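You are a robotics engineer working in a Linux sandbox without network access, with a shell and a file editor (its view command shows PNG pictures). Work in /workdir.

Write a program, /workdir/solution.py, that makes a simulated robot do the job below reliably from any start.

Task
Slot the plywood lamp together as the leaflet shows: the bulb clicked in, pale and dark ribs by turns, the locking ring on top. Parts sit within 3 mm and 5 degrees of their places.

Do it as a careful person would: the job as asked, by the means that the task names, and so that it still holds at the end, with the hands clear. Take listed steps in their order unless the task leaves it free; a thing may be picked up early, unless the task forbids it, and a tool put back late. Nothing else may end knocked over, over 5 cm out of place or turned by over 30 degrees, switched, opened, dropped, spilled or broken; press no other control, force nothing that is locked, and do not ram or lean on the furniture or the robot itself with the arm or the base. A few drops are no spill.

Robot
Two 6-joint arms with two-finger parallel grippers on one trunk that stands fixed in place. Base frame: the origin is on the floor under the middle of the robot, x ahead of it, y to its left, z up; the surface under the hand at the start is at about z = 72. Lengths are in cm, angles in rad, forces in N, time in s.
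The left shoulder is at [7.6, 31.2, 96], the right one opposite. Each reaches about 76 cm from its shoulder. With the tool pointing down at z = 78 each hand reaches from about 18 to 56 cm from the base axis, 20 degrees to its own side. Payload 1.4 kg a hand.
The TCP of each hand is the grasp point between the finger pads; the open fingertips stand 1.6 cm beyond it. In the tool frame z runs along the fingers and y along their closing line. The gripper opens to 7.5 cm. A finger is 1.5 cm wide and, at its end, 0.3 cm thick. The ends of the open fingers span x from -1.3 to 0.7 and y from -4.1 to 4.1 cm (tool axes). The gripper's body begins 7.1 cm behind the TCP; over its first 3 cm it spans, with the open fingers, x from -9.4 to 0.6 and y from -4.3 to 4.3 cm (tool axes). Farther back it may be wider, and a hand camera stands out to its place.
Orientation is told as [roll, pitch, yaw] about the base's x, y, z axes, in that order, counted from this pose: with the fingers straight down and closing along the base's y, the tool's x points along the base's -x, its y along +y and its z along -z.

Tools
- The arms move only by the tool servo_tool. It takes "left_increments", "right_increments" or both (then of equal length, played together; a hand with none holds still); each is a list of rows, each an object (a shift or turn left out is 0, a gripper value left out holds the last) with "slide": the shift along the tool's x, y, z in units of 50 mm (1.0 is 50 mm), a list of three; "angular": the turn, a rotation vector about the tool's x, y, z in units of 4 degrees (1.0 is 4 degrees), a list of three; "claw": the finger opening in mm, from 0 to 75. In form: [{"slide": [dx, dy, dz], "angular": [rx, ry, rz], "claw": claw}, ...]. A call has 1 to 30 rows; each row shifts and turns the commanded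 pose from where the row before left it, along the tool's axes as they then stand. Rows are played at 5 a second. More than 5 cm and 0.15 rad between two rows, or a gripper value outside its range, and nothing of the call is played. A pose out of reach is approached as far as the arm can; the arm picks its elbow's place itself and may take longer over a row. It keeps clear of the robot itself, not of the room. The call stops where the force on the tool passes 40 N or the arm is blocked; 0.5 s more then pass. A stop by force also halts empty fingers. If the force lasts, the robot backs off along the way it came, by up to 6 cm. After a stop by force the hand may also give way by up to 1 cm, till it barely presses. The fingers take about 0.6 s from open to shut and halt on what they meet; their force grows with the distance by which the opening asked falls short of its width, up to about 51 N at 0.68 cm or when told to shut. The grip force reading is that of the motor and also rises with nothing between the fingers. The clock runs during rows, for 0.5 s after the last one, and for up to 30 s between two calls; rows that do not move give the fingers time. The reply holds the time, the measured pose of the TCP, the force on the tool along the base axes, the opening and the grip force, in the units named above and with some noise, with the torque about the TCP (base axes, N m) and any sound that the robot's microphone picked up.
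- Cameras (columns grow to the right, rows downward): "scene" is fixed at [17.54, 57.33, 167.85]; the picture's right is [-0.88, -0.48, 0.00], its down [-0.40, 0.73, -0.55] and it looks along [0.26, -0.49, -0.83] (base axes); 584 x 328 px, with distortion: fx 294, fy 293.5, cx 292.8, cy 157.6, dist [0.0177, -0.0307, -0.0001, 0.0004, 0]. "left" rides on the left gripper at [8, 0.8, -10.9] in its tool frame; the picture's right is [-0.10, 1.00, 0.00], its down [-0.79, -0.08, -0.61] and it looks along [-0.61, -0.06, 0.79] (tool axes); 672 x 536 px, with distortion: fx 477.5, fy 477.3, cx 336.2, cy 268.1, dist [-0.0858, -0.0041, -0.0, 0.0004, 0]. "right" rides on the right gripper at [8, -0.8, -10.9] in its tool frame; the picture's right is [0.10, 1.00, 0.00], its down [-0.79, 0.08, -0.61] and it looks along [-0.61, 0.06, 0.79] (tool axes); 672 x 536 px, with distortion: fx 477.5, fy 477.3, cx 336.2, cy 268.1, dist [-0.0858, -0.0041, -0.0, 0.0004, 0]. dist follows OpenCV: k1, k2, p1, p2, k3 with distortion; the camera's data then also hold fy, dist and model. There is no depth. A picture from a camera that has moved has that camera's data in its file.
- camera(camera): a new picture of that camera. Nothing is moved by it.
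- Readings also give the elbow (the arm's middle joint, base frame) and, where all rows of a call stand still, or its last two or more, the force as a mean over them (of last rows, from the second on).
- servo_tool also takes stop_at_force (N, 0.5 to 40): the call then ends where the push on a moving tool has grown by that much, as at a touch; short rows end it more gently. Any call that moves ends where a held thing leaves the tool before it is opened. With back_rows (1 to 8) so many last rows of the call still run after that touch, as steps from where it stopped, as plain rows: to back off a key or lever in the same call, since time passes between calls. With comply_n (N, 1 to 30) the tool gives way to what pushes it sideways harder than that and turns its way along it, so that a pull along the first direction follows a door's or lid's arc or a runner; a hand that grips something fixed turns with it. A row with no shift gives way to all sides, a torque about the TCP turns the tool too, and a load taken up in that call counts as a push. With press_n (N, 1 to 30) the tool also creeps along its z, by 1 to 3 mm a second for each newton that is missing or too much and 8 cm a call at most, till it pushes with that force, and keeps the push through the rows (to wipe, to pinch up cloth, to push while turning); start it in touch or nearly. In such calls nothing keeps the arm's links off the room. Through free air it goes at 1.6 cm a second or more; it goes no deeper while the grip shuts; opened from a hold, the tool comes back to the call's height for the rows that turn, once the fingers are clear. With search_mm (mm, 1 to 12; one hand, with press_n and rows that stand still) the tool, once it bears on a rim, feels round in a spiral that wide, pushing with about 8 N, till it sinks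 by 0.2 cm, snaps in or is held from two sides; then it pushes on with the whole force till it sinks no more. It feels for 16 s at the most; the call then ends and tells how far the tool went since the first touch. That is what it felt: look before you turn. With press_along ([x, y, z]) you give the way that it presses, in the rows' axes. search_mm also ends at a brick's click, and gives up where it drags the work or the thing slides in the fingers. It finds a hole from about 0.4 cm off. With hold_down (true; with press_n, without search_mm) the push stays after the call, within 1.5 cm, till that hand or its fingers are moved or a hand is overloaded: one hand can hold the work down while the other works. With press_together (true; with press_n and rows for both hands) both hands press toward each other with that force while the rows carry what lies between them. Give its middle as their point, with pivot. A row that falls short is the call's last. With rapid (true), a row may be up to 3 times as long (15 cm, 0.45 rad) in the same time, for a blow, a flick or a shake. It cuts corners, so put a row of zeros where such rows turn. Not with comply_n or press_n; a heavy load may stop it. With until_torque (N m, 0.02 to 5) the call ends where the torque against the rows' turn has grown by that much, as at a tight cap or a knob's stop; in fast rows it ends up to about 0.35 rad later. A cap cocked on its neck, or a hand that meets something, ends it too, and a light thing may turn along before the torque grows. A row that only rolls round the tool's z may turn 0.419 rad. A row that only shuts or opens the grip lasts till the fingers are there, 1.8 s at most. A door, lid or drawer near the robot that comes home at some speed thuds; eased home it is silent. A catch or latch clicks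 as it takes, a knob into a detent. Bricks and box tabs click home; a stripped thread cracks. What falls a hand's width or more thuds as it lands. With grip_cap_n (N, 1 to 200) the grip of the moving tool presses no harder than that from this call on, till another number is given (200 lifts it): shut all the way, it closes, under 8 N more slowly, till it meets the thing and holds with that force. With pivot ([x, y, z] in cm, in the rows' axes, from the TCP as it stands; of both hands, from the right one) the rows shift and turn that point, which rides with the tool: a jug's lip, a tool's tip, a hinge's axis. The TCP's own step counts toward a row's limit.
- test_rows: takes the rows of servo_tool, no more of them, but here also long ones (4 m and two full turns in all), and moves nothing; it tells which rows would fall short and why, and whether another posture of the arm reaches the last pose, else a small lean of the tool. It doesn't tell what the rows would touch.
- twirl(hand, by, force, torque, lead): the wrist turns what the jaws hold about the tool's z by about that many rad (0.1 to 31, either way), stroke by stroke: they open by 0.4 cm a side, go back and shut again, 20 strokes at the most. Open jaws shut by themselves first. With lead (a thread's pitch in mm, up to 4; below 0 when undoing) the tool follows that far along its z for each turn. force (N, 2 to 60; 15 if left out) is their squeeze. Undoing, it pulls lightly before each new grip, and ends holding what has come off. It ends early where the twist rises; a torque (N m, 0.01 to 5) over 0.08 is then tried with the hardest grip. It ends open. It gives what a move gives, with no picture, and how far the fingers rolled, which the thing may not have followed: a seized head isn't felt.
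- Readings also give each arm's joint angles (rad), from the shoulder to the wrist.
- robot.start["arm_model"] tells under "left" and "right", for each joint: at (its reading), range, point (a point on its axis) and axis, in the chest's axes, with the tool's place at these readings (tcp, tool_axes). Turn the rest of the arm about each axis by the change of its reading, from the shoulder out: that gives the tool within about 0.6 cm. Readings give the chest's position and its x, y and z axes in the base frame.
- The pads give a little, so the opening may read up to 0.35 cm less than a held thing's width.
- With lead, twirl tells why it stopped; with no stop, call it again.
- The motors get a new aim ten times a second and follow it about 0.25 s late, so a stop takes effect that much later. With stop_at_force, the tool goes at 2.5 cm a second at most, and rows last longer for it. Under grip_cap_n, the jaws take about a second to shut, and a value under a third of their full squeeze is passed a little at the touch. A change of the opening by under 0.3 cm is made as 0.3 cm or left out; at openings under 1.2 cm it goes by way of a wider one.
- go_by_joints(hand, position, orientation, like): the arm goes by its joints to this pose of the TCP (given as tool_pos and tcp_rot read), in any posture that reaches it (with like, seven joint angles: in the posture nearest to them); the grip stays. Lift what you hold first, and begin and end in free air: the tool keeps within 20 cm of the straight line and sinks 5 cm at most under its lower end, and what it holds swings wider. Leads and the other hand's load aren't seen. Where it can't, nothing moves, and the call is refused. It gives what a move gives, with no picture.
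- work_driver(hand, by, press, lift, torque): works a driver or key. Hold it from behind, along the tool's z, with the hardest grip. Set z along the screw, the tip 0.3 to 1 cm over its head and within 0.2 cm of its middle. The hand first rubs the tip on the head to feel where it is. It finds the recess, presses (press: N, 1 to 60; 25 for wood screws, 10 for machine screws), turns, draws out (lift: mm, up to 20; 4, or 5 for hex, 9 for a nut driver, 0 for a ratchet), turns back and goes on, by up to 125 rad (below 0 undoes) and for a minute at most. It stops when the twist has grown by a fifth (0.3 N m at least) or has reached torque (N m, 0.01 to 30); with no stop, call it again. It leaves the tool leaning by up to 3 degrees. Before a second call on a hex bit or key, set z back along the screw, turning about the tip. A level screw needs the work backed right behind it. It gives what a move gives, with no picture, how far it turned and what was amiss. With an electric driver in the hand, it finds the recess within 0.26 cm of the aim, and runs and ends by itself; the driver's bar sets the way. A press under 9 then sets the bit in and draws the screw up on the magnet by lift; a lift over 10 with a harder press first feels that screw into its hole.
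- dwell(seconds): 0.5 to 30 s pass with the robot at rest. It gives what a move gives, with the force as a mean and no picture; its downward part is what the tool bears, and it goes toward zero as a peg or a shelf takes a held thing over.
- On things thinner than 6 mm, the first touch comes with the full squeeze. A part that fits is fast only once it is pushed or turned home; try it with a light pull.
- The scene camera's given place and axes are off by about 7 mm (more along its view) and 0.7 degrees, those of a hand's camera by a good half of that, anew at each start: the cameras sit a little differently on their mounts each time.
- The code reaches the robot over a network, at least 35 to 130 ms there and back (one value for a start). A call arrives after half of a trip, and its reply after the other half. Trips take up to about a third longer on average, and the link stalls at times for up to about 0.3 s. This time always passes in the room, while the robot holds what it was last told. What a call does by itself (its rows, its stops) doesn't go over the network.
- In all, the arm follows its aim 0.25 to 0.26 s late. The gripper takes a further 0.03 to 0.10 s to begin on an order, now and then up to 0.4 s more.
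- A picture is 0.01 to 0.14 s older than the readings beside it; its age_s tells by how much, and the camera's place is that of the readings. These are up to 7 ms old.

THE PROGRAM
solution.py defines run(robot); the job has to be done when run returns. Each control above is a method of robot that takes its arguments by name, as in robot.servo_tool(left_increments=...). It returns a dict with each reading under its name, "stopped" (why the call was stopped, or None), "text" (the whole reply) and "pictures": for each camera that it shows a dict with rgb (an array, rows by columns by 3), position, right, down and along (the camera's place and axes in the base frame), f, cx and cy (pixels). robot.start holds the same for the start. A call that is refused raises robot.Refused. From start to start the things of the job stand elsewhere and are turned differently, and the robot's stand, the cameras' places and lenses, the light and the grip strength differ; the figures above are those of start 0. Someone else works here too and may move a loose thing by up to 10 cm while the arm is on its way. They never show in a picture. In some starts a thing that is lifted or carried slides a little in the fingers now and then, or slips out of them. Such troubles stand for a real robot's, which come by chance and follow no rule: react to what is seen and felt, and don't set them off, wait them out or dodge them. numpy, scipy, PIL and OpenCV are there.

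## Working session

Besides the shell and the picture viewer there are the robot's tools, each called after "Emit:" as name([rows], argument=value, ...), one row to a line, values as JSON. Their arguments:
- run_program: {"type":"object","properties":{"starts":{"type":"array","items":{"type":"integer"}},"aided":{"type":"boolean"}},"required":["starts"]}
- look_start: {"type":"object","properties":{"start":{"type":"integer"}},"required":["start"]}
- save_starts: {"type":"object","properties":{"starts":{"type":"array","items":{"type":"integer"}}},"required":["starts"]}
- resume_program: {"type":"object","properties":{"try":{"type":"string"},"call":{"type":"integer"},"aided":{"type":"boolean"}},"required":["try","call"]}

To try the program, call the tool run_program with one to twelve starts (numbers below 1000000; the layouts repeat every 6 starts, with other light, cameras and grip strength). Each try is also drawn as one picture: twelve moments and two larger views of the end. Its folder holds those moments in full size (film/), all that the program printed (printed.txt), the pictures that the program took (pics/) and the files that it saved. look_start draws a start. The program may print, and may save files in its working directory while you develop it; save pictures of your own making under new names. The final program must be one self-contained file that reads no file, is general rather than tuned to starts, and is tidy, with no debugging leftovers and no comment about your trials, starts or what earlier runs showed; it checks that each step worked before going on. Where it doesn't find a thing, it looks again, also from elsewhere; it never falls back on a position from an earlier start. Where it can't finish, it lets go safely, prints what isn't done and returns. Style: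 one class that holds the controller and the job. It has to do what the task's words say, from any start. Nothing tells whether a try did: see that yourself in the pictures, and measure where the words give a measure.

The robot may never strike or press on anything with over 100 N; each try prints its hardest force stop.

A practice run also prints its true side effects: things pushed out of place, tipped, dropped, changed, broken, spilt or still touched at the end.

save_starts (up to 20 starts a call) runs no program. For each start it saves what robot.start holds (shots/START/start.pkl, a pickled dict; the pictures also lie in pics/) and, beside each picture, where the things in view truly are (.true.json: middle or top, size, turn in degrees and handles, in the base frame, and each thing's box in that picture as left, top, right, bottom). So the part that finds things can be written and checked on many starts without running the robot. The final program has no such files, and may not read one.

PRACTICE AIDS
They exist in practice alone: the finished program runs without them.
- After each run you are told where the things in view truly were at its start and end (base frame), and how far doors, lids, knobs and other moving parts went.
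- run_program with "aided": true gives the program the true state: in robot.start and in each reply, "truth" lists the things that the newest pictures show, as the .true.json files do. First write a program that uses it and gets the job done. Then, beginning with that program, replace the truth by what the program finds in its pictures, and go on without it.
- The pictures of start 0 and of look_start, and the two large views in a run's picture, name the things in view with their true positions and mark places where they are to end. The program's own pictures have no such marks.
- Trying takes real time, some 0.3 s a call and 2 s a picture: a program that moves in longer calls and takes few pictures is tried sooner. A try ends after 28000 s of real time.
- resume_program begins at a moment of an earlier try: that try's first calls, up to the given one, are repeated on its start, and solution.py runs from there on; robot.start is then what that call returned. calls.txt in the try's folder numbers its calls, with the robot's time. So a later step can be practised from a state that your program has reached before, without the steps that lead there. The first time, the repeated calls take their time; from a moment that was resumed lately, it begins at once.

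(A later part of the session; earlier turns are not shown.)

View /workdir/v/scene0.png

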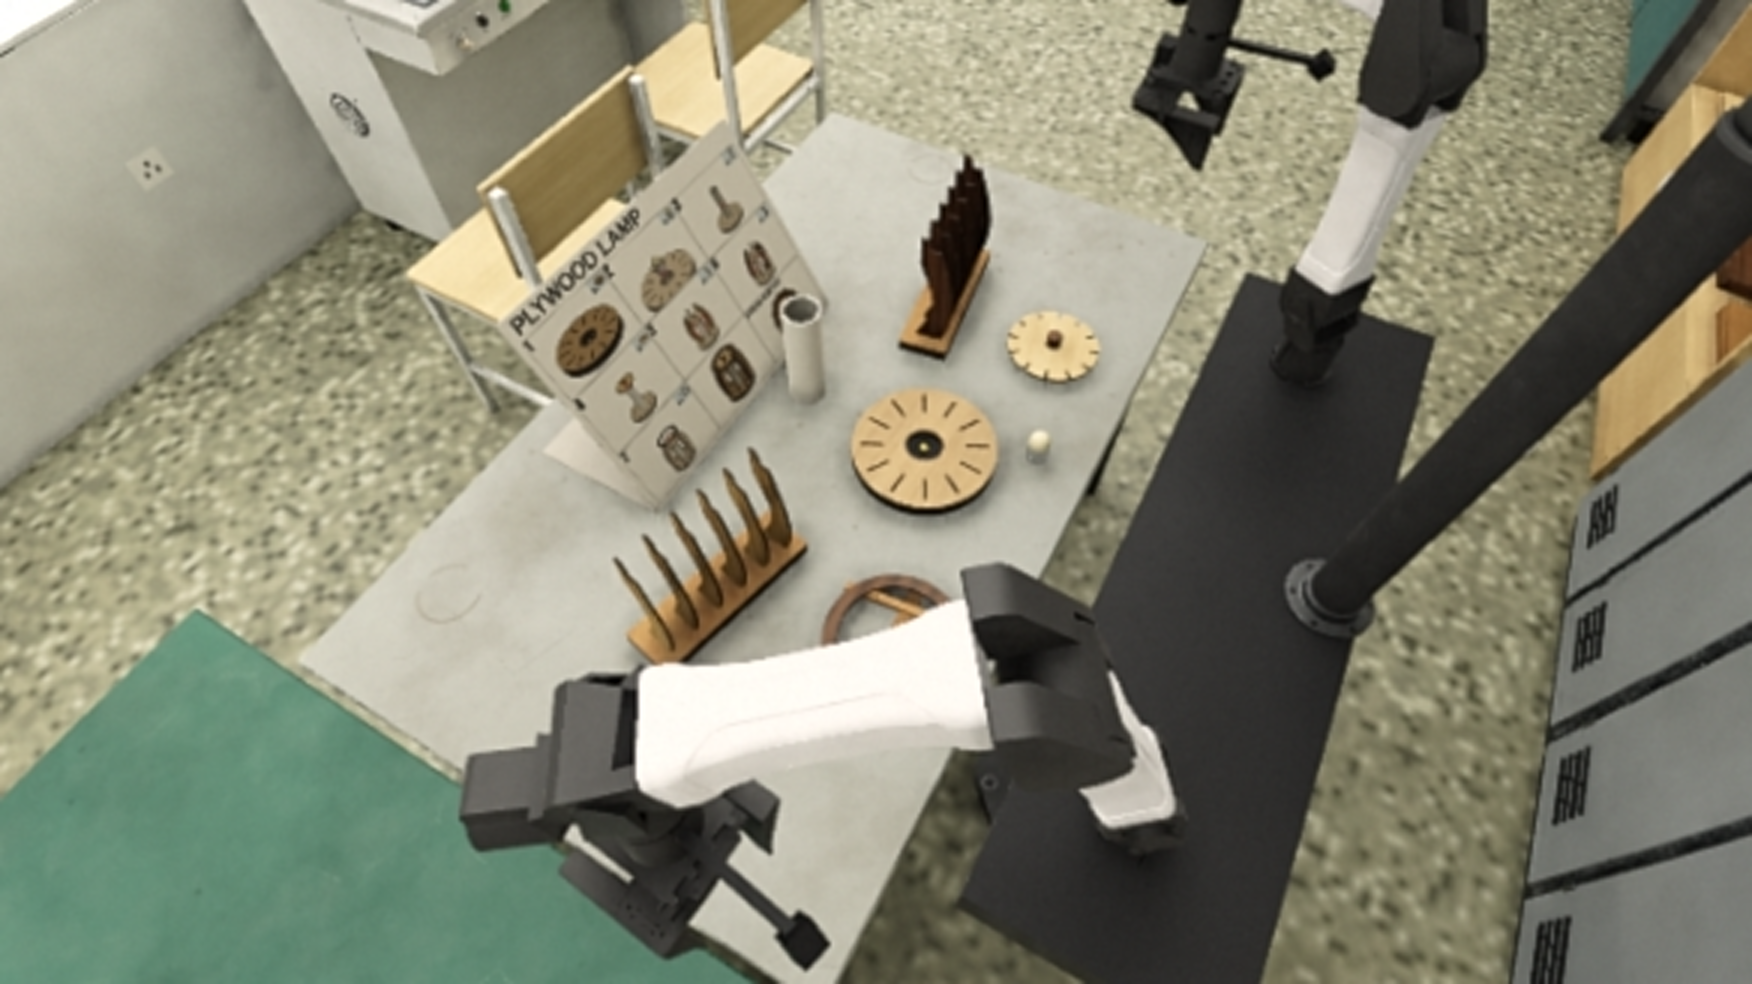

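```bash
cd /workdir; cat > /tmp/a.py <<'E'
import pickle, json, numpy as np, cv2
ims=[]
for i in range(18):
    s=pickle.load(open(f'shots/{i}/start.pkl','rb'))
    im=s['pictures']['scene']['rgb'][...,::-1].copy()
    cv2.putText(im,str(i),(5,20),0,0.7,(0,0,255),2)
    ims.append(im)
for k in range(2):
    g=np.vstack([np.hstack(ims[9*k+3*r:9*k+3*r+3]) for r in range(3)])
    cv2.imwrite(f'v/grid{k}.png',g)
E
python3 /tmp/a.py
```

```text
(no output)
```

View /workdir/v/grid0.png

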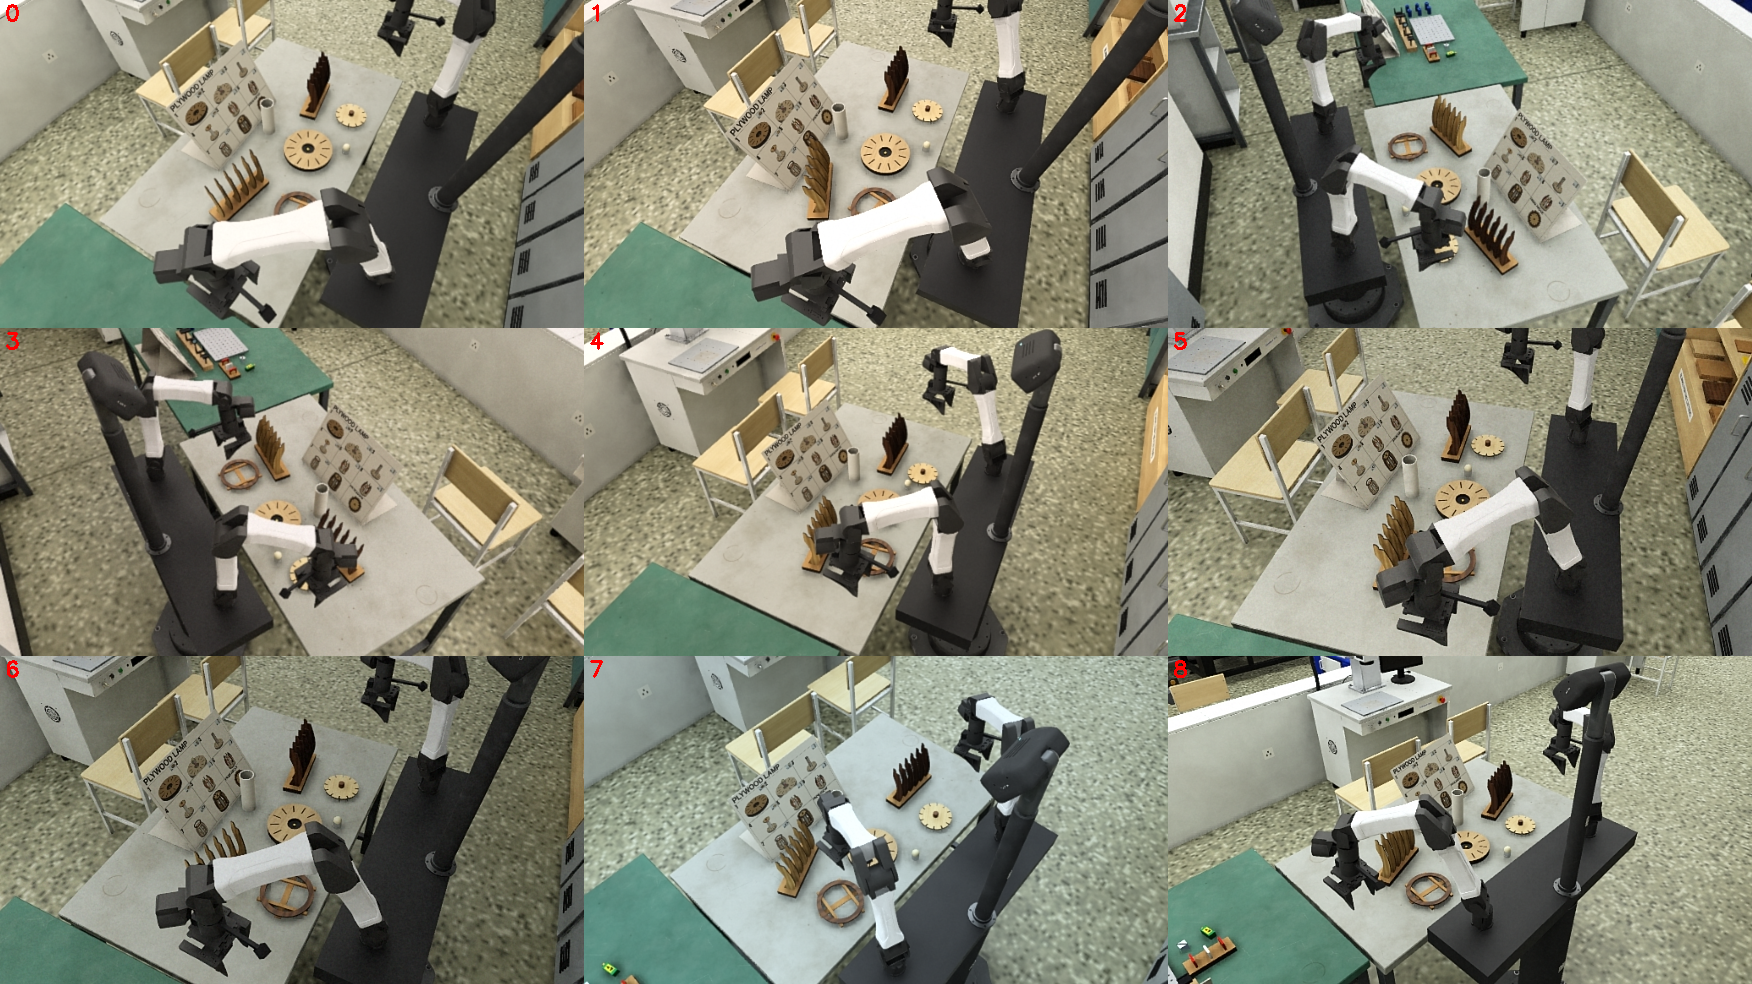

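View /workdir/v/grid1.png

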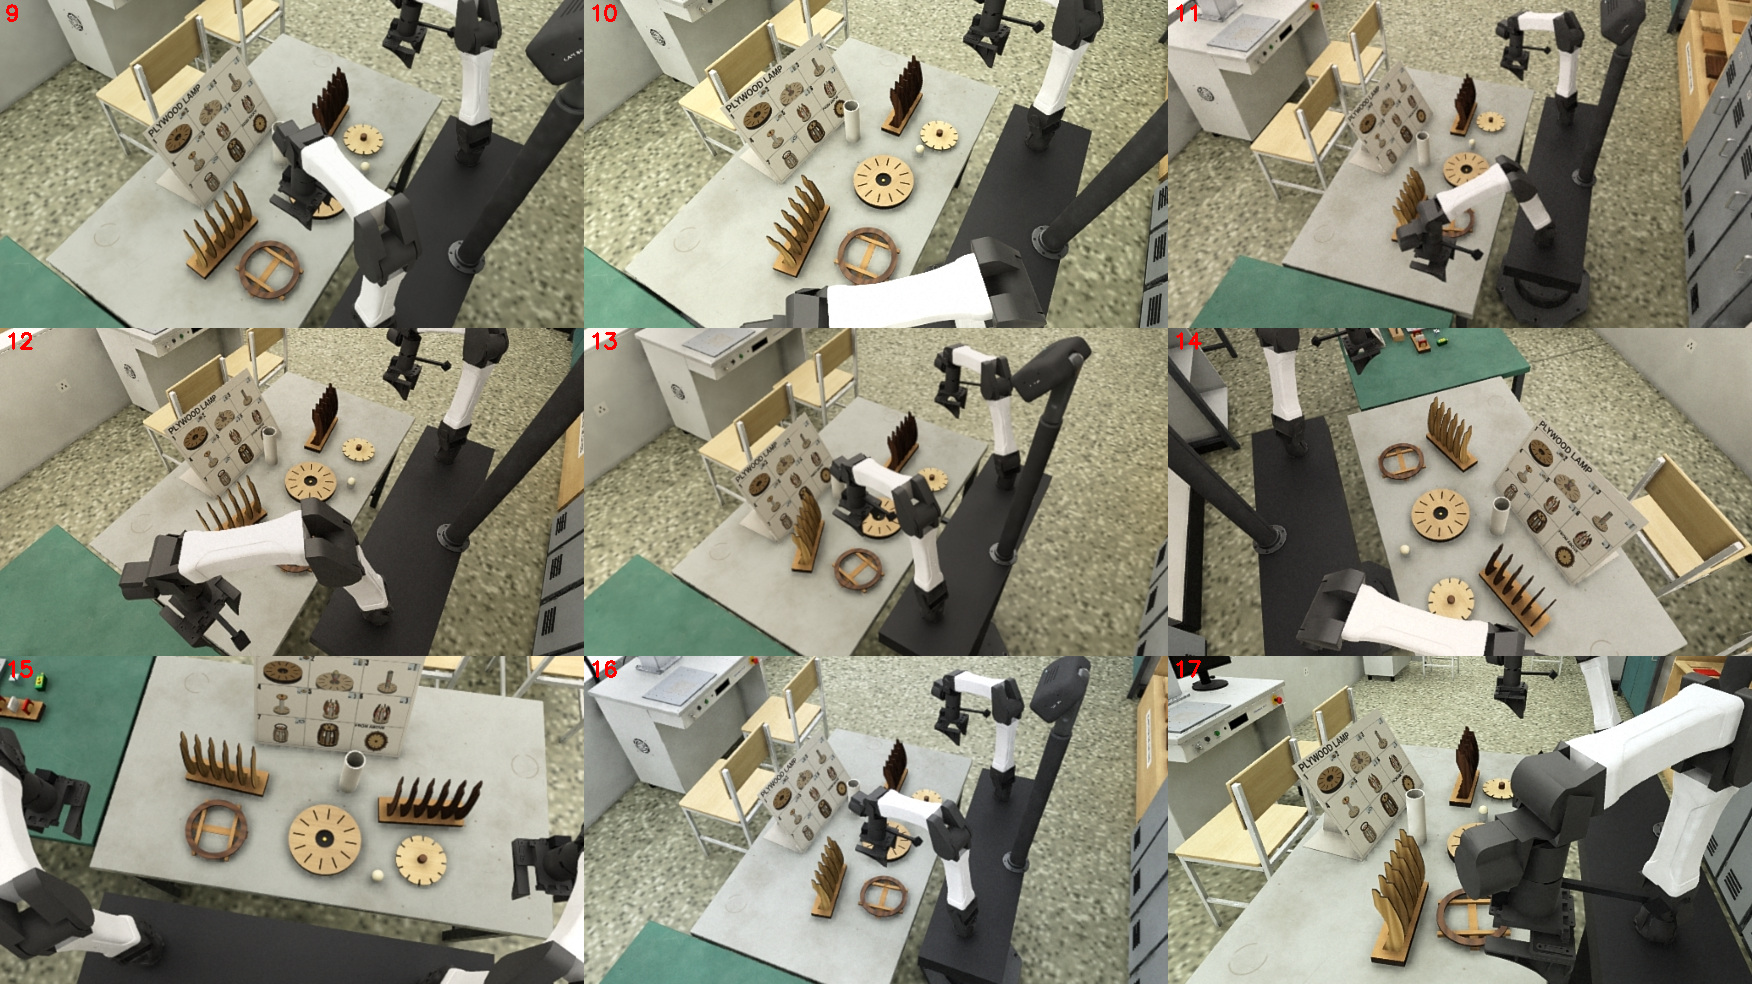

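```bash
cd /workdir; cat > solution.py <<'E'
import numpy as np, pickle, os, sys, time
from scipy.spatial.transform import Rotation as Rot
R0=np.diag([-1.,1,-1])
def rpy(r): return Rot.from_euler('xyz',r).as_matrix()@R0
def ori(yaw=0,pitch=0,roll=0): return rpy(np.radians([roll,pitch,yaw]))
class C:
    def __init__(s,robot):
        s.r=robot; s.last=robot.start; s.log=[]
        s.cmd={h:s.pose(h) for h in('left','right')}
    def pose(s,h): return np.array(s.last[h+'_tool_pos']),rpy(s.last[h+'_tcp_rot'])
    def rows(s,h,p,R,v=3,w=0.12,claw=None):
        p0,Ra=s.cmd[h]; p=np.array(p,float)
        rv=Rot.from_matrix(Ra.T@R).as_rotvec()
        n=int(max(1,np.ceil(np.linalg.norm(p-p0)/v),np.ceil(np.linalg.norm(rv)/w)))
        out=[]
        for i in range(n):
            Ri=Ra@Rot.from_rotvec(rv*i/n).as_matrix()
            r={'slide':list(Ri.T@(p-p0)/n/5),'angular':list(np.degrees(rv)/n/4)}
            if claw is not None: r['claw']=claw
            out.append(r)
        return out
    def move(s,h,p,R,**k):
        rows=s.rows(h,p,R,**k)
        for i in range(0,len(rows),30):
            s.last=s.r.servo_tool(**{h+'_increments':rows[i:i+30]})
        s.cmd[h]=(np.array(p,float),R)
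        q,Q=s.pose(h)
        print(h,'t',s.last['t'],'cmd',np.round(p,2),'err',np.round(q-p,2),np.round(np.degrees(Rot.from_matrix(Q@R.T).as_rotvec()),2),s.last['stopped'],s.last[h+'_force'],s.last[h+'_joint angles'],list(s.last['pictures']))
    def snap(s,c,name):
        r=s.r.camera(camera=c); s.log.append((name,c,r))
        return r
def run(robot):
    print(os.getcwd(),os.listdir('.'),os.path.exists('/workdir/shots'),[a for a in dir(robot) if a[0]!='_'])
    c=C(robot)
    c.move('left',[30,45,105],ori(0))
    print(c.last['text'])
    c.move('left',[42,10,108],ori(0,-25))
    c.snap('left','leaf1')
    c.move('left',[55,10,105],ori(0,-25))
    r=c.snap('left','leaf2'); print(r['text'],r.keys())
    c.move('left',[60,15,100],ori(0,-25))
    c.snap('left','leaf3')
    c.move('left',[60,2,100],ori(0,-25))
    c.snap('left','leaf4')
    c.move('left',[40,10,105],ori(0,0))
    c.move('left',[42,-2,86],ori(0,20))
    c.snap('left','foot')
    c.move('left',[34,21,86],ori(0,20))
    c.snap('left','ring')
    c.move('left',[38,21,86],ori(0,-20))
    c.snap('left','pale')
    c.move('left',[38,21,102],ori(0,0))
    c.move('left',[50,47,102],ori(-60,0))
    c.move('left',[52,47,88],ori(-80,-20))
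    c.snap('left','paleside')
    c.move('left',[52,47,102],ori(-80,0))
    c.move('right',[36,-30,86],ori(0,20))
    c.snap('right','wheel')
    c.move('right',[34,-14,84],ori(0,10))
    c.snap('right','bulb')
    c.move('right',[28,-20,84],ori(50,-10))
    c.snap('right','bulb2')
    c.move('right',[50,-8,100],ori(0,0))
    c.snap('right','tube')
    pickle.dump(c.log,open('log.pkl','wb'))
E
```

```text
(no output)
```

Emit:
run_program(starts=[0], aided=true)

```text
start 0: the program ran to its end; ended at 34 s after 29 calls; force stops 0; side effects: none; picture: runs/002_start0/film.png
truly, at the start (base frame, cm): lamp foot middle [43.8, -4.6, 73.2], turned -92.0 degrees; diffuser tube middle [62.9, -6.5, 80.0], turned -101.0 degrees; notched wheel middle [36.1, -30.0, 73.7], turned -76.0 degrees; pale rib middle [56.8, 34.2, 81.9], turned 167.0 degrees; pale rib middle [56.0, 30.7, 81.9], turned 167.0 degrees; pale rib middle [55.1, 27.2, 81.9], turned 167.0 degrees; pale rib middle [54.3, 23.7, 81.9], turned 167.0 degrees; pale rib middle [53.5, 20.2, 81.9], turned 167.0 degrees; pale rib middle [52.7, 16.7, 81.9], turned 167.0 degrees; dark rib middle [51.6, -22.4, 81.9], turned -172.0 degrees; dark rib middle [52.1, -25.9, 81.9], turned -172.0 degrees; dark rib middle [52.7, -29.5, 81.9], turned -172.0 degrees; dark rib middle [53.2, -33.1, 81.9], turned -172.0 degrees; dark rib middle [53.7, -36.6, 81.9], turned -172.0 degrees; dark rib middle [54.2, -40.2, 81.9], turned -172.0 degrees; locking ring middle [34.5, 20.8, 73.3], turned -83.0 degrees
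truly, at the end (base frame, cm): lamp foot middle [43.8, -4.6, 73.2], turned -92.0 degrees; diffuser tube middle [62.9, -6.5, 80.0], turned -101.0 degrees; notched wheel middle [36.1, -30.0, 73.7], turned -76.0 degrees; pale rib middle [60.7, 45.2, 81.9], turned 122.0 degrees; pale rib middle [57.7, 43.2, 81.9], turned 122.0 degrees; pale rib middle [54.6, 41.3, 81.9], turned 122.0 degrees; pale rib middle [51.6, 39.4, 81.9], turned 122.0 degrees; pale rib middle [48.5, 37.4, 81.9], turned 122.0 degrees; pale rib middle [45.5, 35.6, 82.0], turned 122.0 degrees; dark rib middle [51.6, -22.4, 81.9], turned -172.0 degrees; dark rib middle [52.1, -25.9, 81.9], turned -172.0 degrees; dark rib middle [52.7, -29.5, 81.9], turned -172.0 degrees; dark rib middle [53.2, -33.1, 81.9], turned -172.0 degrees; dark rib middle [53.7, -36.6, 81.9], turned -172.0 degrees; dark rib middle [54.2, -40.2, 81.9], turned -172.0 degrees; locking ring middle [34.5, 20.8, 73.3], turned -83.0 degrees
0.0, -0.0, 95.98]
chest axes: [[1.0, 0.0, 0.0], [0.0, 1.0, 0.0], [0.0, 0.0, 1.0]]
left t 4.6 cmd [ 42  10 108] err [ 0.3   1.94 -2.56] [ 0.1  -0.21 -0.18] None [4.2, -1.6, 2.4] [0.499, 0.358, 0.0, 1.112, 1.281, 1.777, 0.454] []
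left t 6.1 cmd [ 55  10 105] err [-2.18  1.42 -1.8 ] [-0.6  -2.68  0.21] None [-2.8, 1.3, -1.5] [0.405, 0.89, 0.0, 0.332, 1.466, 1.747, 0.37] []
taken dict_keys(['stopped', 'text', 'taken', 'truth', 'pictures'])
left t 7.4 cmd [ 60  15 100] err [-3.31  1.98 -1.43] [ 0.36 -0.5   0.06] None [-6.8, 1.4, -1.6] [0.271, 0.939, 0.0, 0.436, 1.335, 1.691, 0.243] []
left t 8.4 cmd [ 60   2 100] err [-3.3  13.67 -1.6 ] [ 0.1  -0.5   0.16] None [-2.9, 1.2, 0.7] [0.293, 1.014, 0.0, 0.298, 1.401, 1.696, 0.267] []
left t 10.8 cmd [ 40  10 105] err [-1.62 12.64 -2.62] [ 0.63 -2.81 -0.1 ] None [5.1, -0.8, 3.3] [0.206, 0.387, 0.0, 1.178, 1.532, 1.592, 0.206] []
left t 13.0 cmd [42 -2 86] err [-0.71 12.93 -2.2 ] [ 0.27 -3.33 -0.2 ] None [-7.6, 3.7, 0.1] [0.408, 1.072, 0.0, 0.86, 1.48, 1.463, 0.391] []
left t 15.5 cmd [34 21 86] err [-0.92 12.61 -2.74] [ 0.11 -2.01  0.08] None [1.3, -0.4, -1.0] [-0.099, 0.613, 0.0, 1.733, 1.108, 1.602, -0.093] []
left t 17.5 cmd [38 21 86] err [-0.83 12.83 -2.54] [ 0.37 -2.29 -0.08] None [4.7, -0.5, -0.7] [-0.127, 0.148, 0.0, 2.286, 0.321, 1.529, -0.12] []
left t 19.4 cmd [ 38  21 102] err [-1.74 12.9  -2.58] [ 0.11 -3.21  0.  ] None [-3.4, -0.9, -2.2] [-0.113, 0.244, 0.0, 1.485, 1.356, 1.566, -0.115] []
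left t 21.2 cmd [ 50  47 102] err [-7.65 -0.1  -2.05] [-0.21 -3.65 29.74] None [-1.5, -0.6, -0.7] [-0.354, 0.595, 0.0, 0.965, 1.518, 1.56, -0.881] []
left t 22.8 cmd [52 47 88] err [-7.05  0.96 -1.63] [-0.1  -3.43 29.75] None [3.9, 1.2, 0.2] [-0.473, 0.576, 0.0, 1.532, 0.895, 1.216, -1.333] []
left t 24.5 cmd [ 52  47 102] err [-8.03  0.82 -2.23] [-0.6  -3.53 29.74] None [-3.6, -1.5, -3.0] [-0.346, 0.627, 0.0, 0.923, 1.532, 1.555, -1.222] []
right t 26.7 cmd [ 36 -30  86] err [ 0.22 -0.19  0.22] [-0.27 -0.52  0.27] None [-4.9, 0.7, 0.2] [-0.002, 0.691, 0.0, 1.484, 1.309, 1.578, -0.005] []
right t 28.6 cmd [ 34 -14  84] err [-0.21 -0.09  0.11] [-0.4  0.6  0.3] None [-3.1, -2.2, -0.4] [0.429, 0.609, 0.0, 1.642, 1.063, 1.501, 0.419] []
right t 30.9 cmd [ 28 -20  84] err [ 0.11 -0.01 -0.01] [-0.35  0.07  0.28] None [2.0, 0.7, 0.1] [0.452, 0.056, 0.0, 2.34, 0.59, 1.504, -0.419] []
right t 33.7 cmd [ 50  -8 100] err [-5.65 -2.82 -3.9 ] [ 1.45 -3.13 12.92] None [5.2, 2.4, 2.9] [0.44, 0.817, 0.0, 0.744, 1.52, 1.564, 0.215] []
```

```bash
cd /workdir; ls -R runs/002_start0; head -c 3000 runs/002_start0/printed.txt; cat runs/002_start0/calls.txt | cut -c1-200 | head -12
```

```text
runs/002_start0:
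calls.txt
film
film.png
log.pkl
pics
printed.txt
solution.py

runs/002_start0/film:
00_0s.png
01_6s.png
02_6s.png
03_13s.png
04_13s.png
05_19s.png
06_19s.png
07_25s.png
08_25s.png
09_31s.png
10_31s.png
11_34s.png

runs/002_start0/pics:
000_left.json
000_left.png
000_right.json
000_right.png
000_scene.json
000_scene.png
003_left.json
003_left.png
006_left.json
006_left.png
008_left.json
008_left.png
010_left.json
010_left.png
014_left.json
014_left.png
016_left.json
016_left.png
018_left.json
018_left.png
023_left.json
023_left.png
027_right.json
027_right.png
029_right.json
029_right.png
032_right.json
032_right.png
034_right.json
034_right.png
/workdir/runs/002_start0 ['.link', 'solution.py', 'printed.txt', 'pics'] True ['Refused', 'start']
left t 1.4 cmd [ 30  45 105] err [ 0.2   2.04 -2.52] [ 0.17  0.29 -0.12] None [-3.0, -1.1, -3.4] [-0.534, 0.253, 0.0, 1.361, 1.531, 1.576, -0.536] []
t: 1.4
left_tool_pos: [30.2, 47.04, 102.48]
left_tcp_rot: [0.003, 0.005, -0.002]
left_force: [-3.0, -1.1, -3.4]
left_wrist_torque: [0.03, -0.05, -0.03]
left_width: 7.51
left_gripper_force: 0.2
left_joint angles: [-0.534, 0.253, 0.0, 1.361, 1.531, 1.576, -0.536]
left_elbow: [13.4, 34.39, 121.61]
left hand out of reach, approached as far as the arm can: row 4 (row 4: joint 4 at its end (1 is at the shoulder); short by 0.4 cm and 0.0 rad)
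right_tool_pos: [26.81, -45.74, 100.49]
right_tcp_rot: [-0.019, 0.009, -0.002]
right_force: [0.1, -0.1, 0.0]
right_wrist_torque: [0.01, 0.02, 0.01]
right_width: 7.51
right_gripper_force: 0.0
right_joint angles: [-0.546, 0.096, 0.0, 1.627, 1.415, 1.592, -0.545]
right_elbow: [9.89, -32.39, 122.29]
left joints allow a turn about the tool's z of: [1.571, -2.793]
chest position: [-0.0, -0.0, 95.98]
chest axes: [[1.0, 0.0, 0.0], [0.0, 1.0, 0.0], [0.0, 0.0, 1.0]]
left t 4.6 cmd [ 42  10 108] err [ 0.3   1.94 -2.56] [ 0.1  -0.21 -0.18] None [4.2, -1.6, 2.4] [0.499, 0.358, 0.0, 1.112, 1.281, 1.777, 0.454] []
left t 6.1 cmd [ 55  10 105] err [-2.18  1.42 -1.8 ] [-0.6  -2.68  0.21] None [-2.8, 1.3, -1.5] [0.405, 0.89, 0.0, 0.332, 1.466, 1.747, 0.37] []
taken dict_keys(['stopped', 'text', 'taken', 'truth', 'pictures'])
left t 7.4 cmd [ 60  15 100] err [-3.31  1.98 -1.43] [ 0.36 -0.5   0.06] None [-6.8, 1.4, -1.6] [0.271, 0.939, 0.0, 0.436, 1.335, 1.691, 0.243] []
left t 8.4 cmd [ 60   2 100] err [-3.3  13.67 -1.6 ] [ 0.1  -0.5   0.16] None [-2.9, 1.2, 0.7] [0.293, 1.014, 0.0, 0.298, 1.401, 1.696, 0.267] []
left t 10.8 cmd [ 40  10 105] err [-1.62 12.64 -2.62] [ 0.63 -2.81 -0.1 ] None [5.1, -0.8, 3.3] [0.206, 0.387, 0.0, 1.178, 1.532, 1.592, 0.206] []
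left t 13.0 cmd [42 -2 86] err [-0.71 12.93 -2.2 ] [ 0.27 -3.33 -0.2 ] None [-7.6, 3.7, 0.1] [0.408, 1.072, 0.0, 0.86, 1.48, 1.463, 0.391] []
left t 15.5 cmd [34 21 86] err [-0.92 12.61 -2.74] [ 0.11 -2.01  0.08] None [1.3, -0.4, -1.0] [-0.099, 0.613, 0.0, 1.733, 1.108, 1.602, -0.093] []
left t 17.5 cmd [38 21 86] err [-0.83 12.83 -2.54] [ 0.37 -2.29 -0.08] None [4.7, -0.5, -0.7] [-0.127, 0.148, 0.0, 2.286, 0.321, 1.529, -0.12] []
left t 19.4 cmd [ 38  21 102] err [-1.74 12.9  -2.58] [ 0.11 -3.21  0.  ] None [-3.4, -0.9, -2.2] [-0.113, 0.244, 0.0, 1.485, 1.356, 1.566, -0.115] []
left t 21.2 cmd [ 50  47 102] err [-7.65 -0.1  -2.05] [-0.21 -3.65 29.74] None [-1.5, -0.6, -0.7] [-0.354, 0.595, 0.0, 0.965, 1.518, 1.56, -0.881] []
left t 22.8 cmd [52 47 88] err [-7.05  0.96 -1.63] [-0.1  -3.43 29.75] None [3.9, 1.2, 0.2] [-0.473, 0.576, 0.0, 1.532, 0.895, 1.216, -1.333] []
left t 24.5 cmd [ 52  47 102] err [-8.03  0.82 -2.23] [-0.6  -3.53 29.74] None [-3.6, -1.5, -3.0] [-0.346, 0.627, 0.0, 0.923, 1.532, 1.555, -1.222] []
right t 26.7 cmd [ 31 1.4 s servo_tool
2 4.6 s servo_tool
3 4.7 s camera
4 6.1 s servo_tool
5 6.2 s camera
6 7.4 s servo_tool
7 7.5 s camera
8 8.4 s servo_tool
9 8.5 s camera
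10 10.8 s servo_tool
11 13.0 s servo_tool
12 13.1 s camera
```

View /workdir/runs/002_start0/film.png

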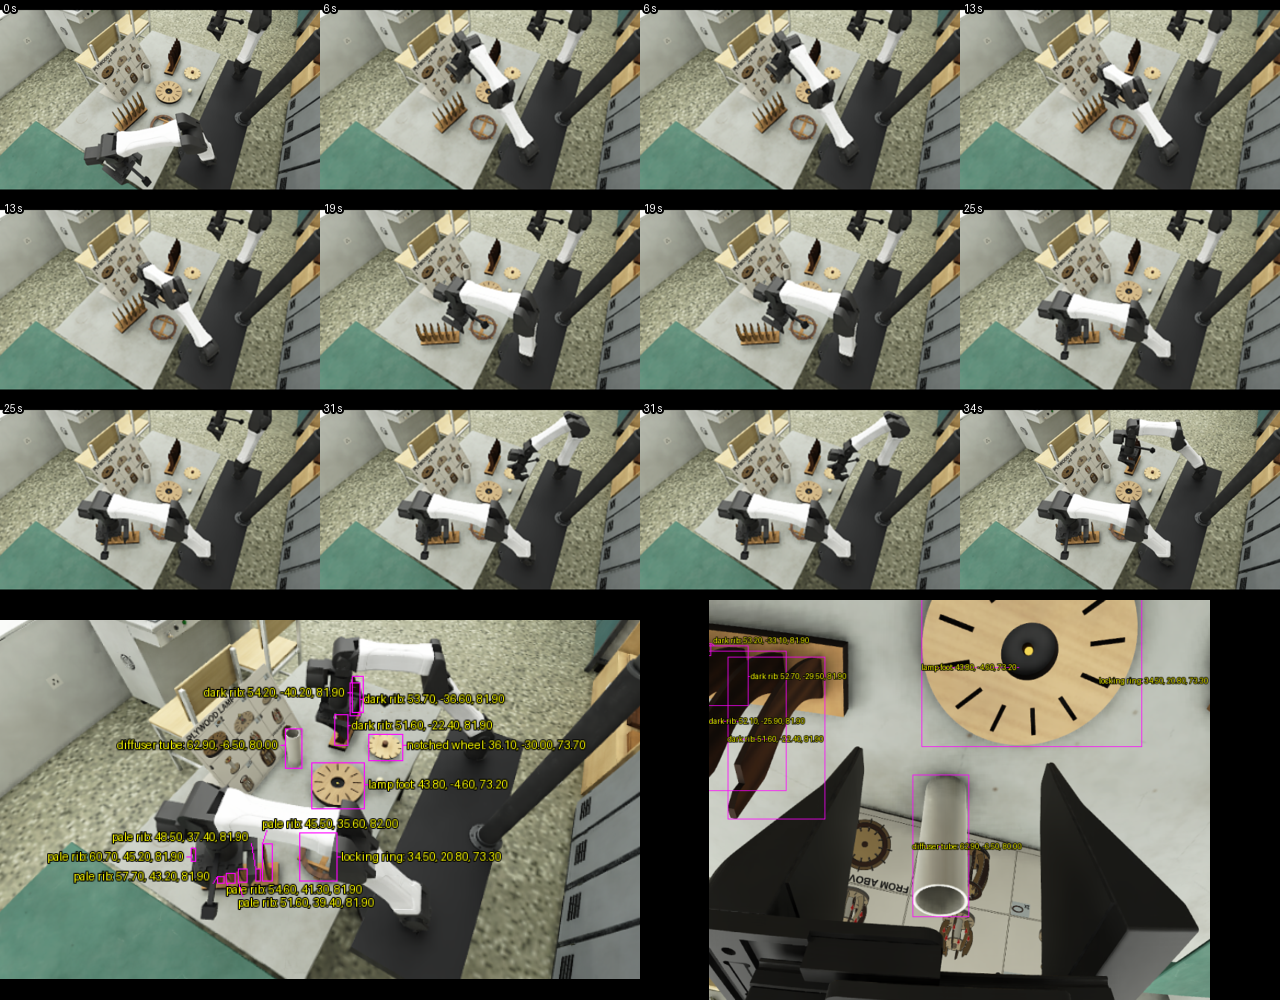

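```bash
cd /workdir; cat > /tmp/a.py <<'E'
import cv2,numpy as np
d='runs/002_start0/pics/'
def L(n): return cv2.rotate(cv2.imread(d+n+'.png'),cv2.ROTATE_180)
cv2.imwrite('v/a.png',np.vstack([np.hstack([L('003_left'),L('006_left')]),np.hstack([L('008_left'),L('010_left')])]))
cv2.imwrite('v/b.png',np.vstack([np.hstack([L('014_left'),L('016_left'),L('018_left')]),np.hstack([L('027_right'),L('029_right'),L('032_right')])]))
E
python3 /tmp/a.py
```

```text
(no output)
```

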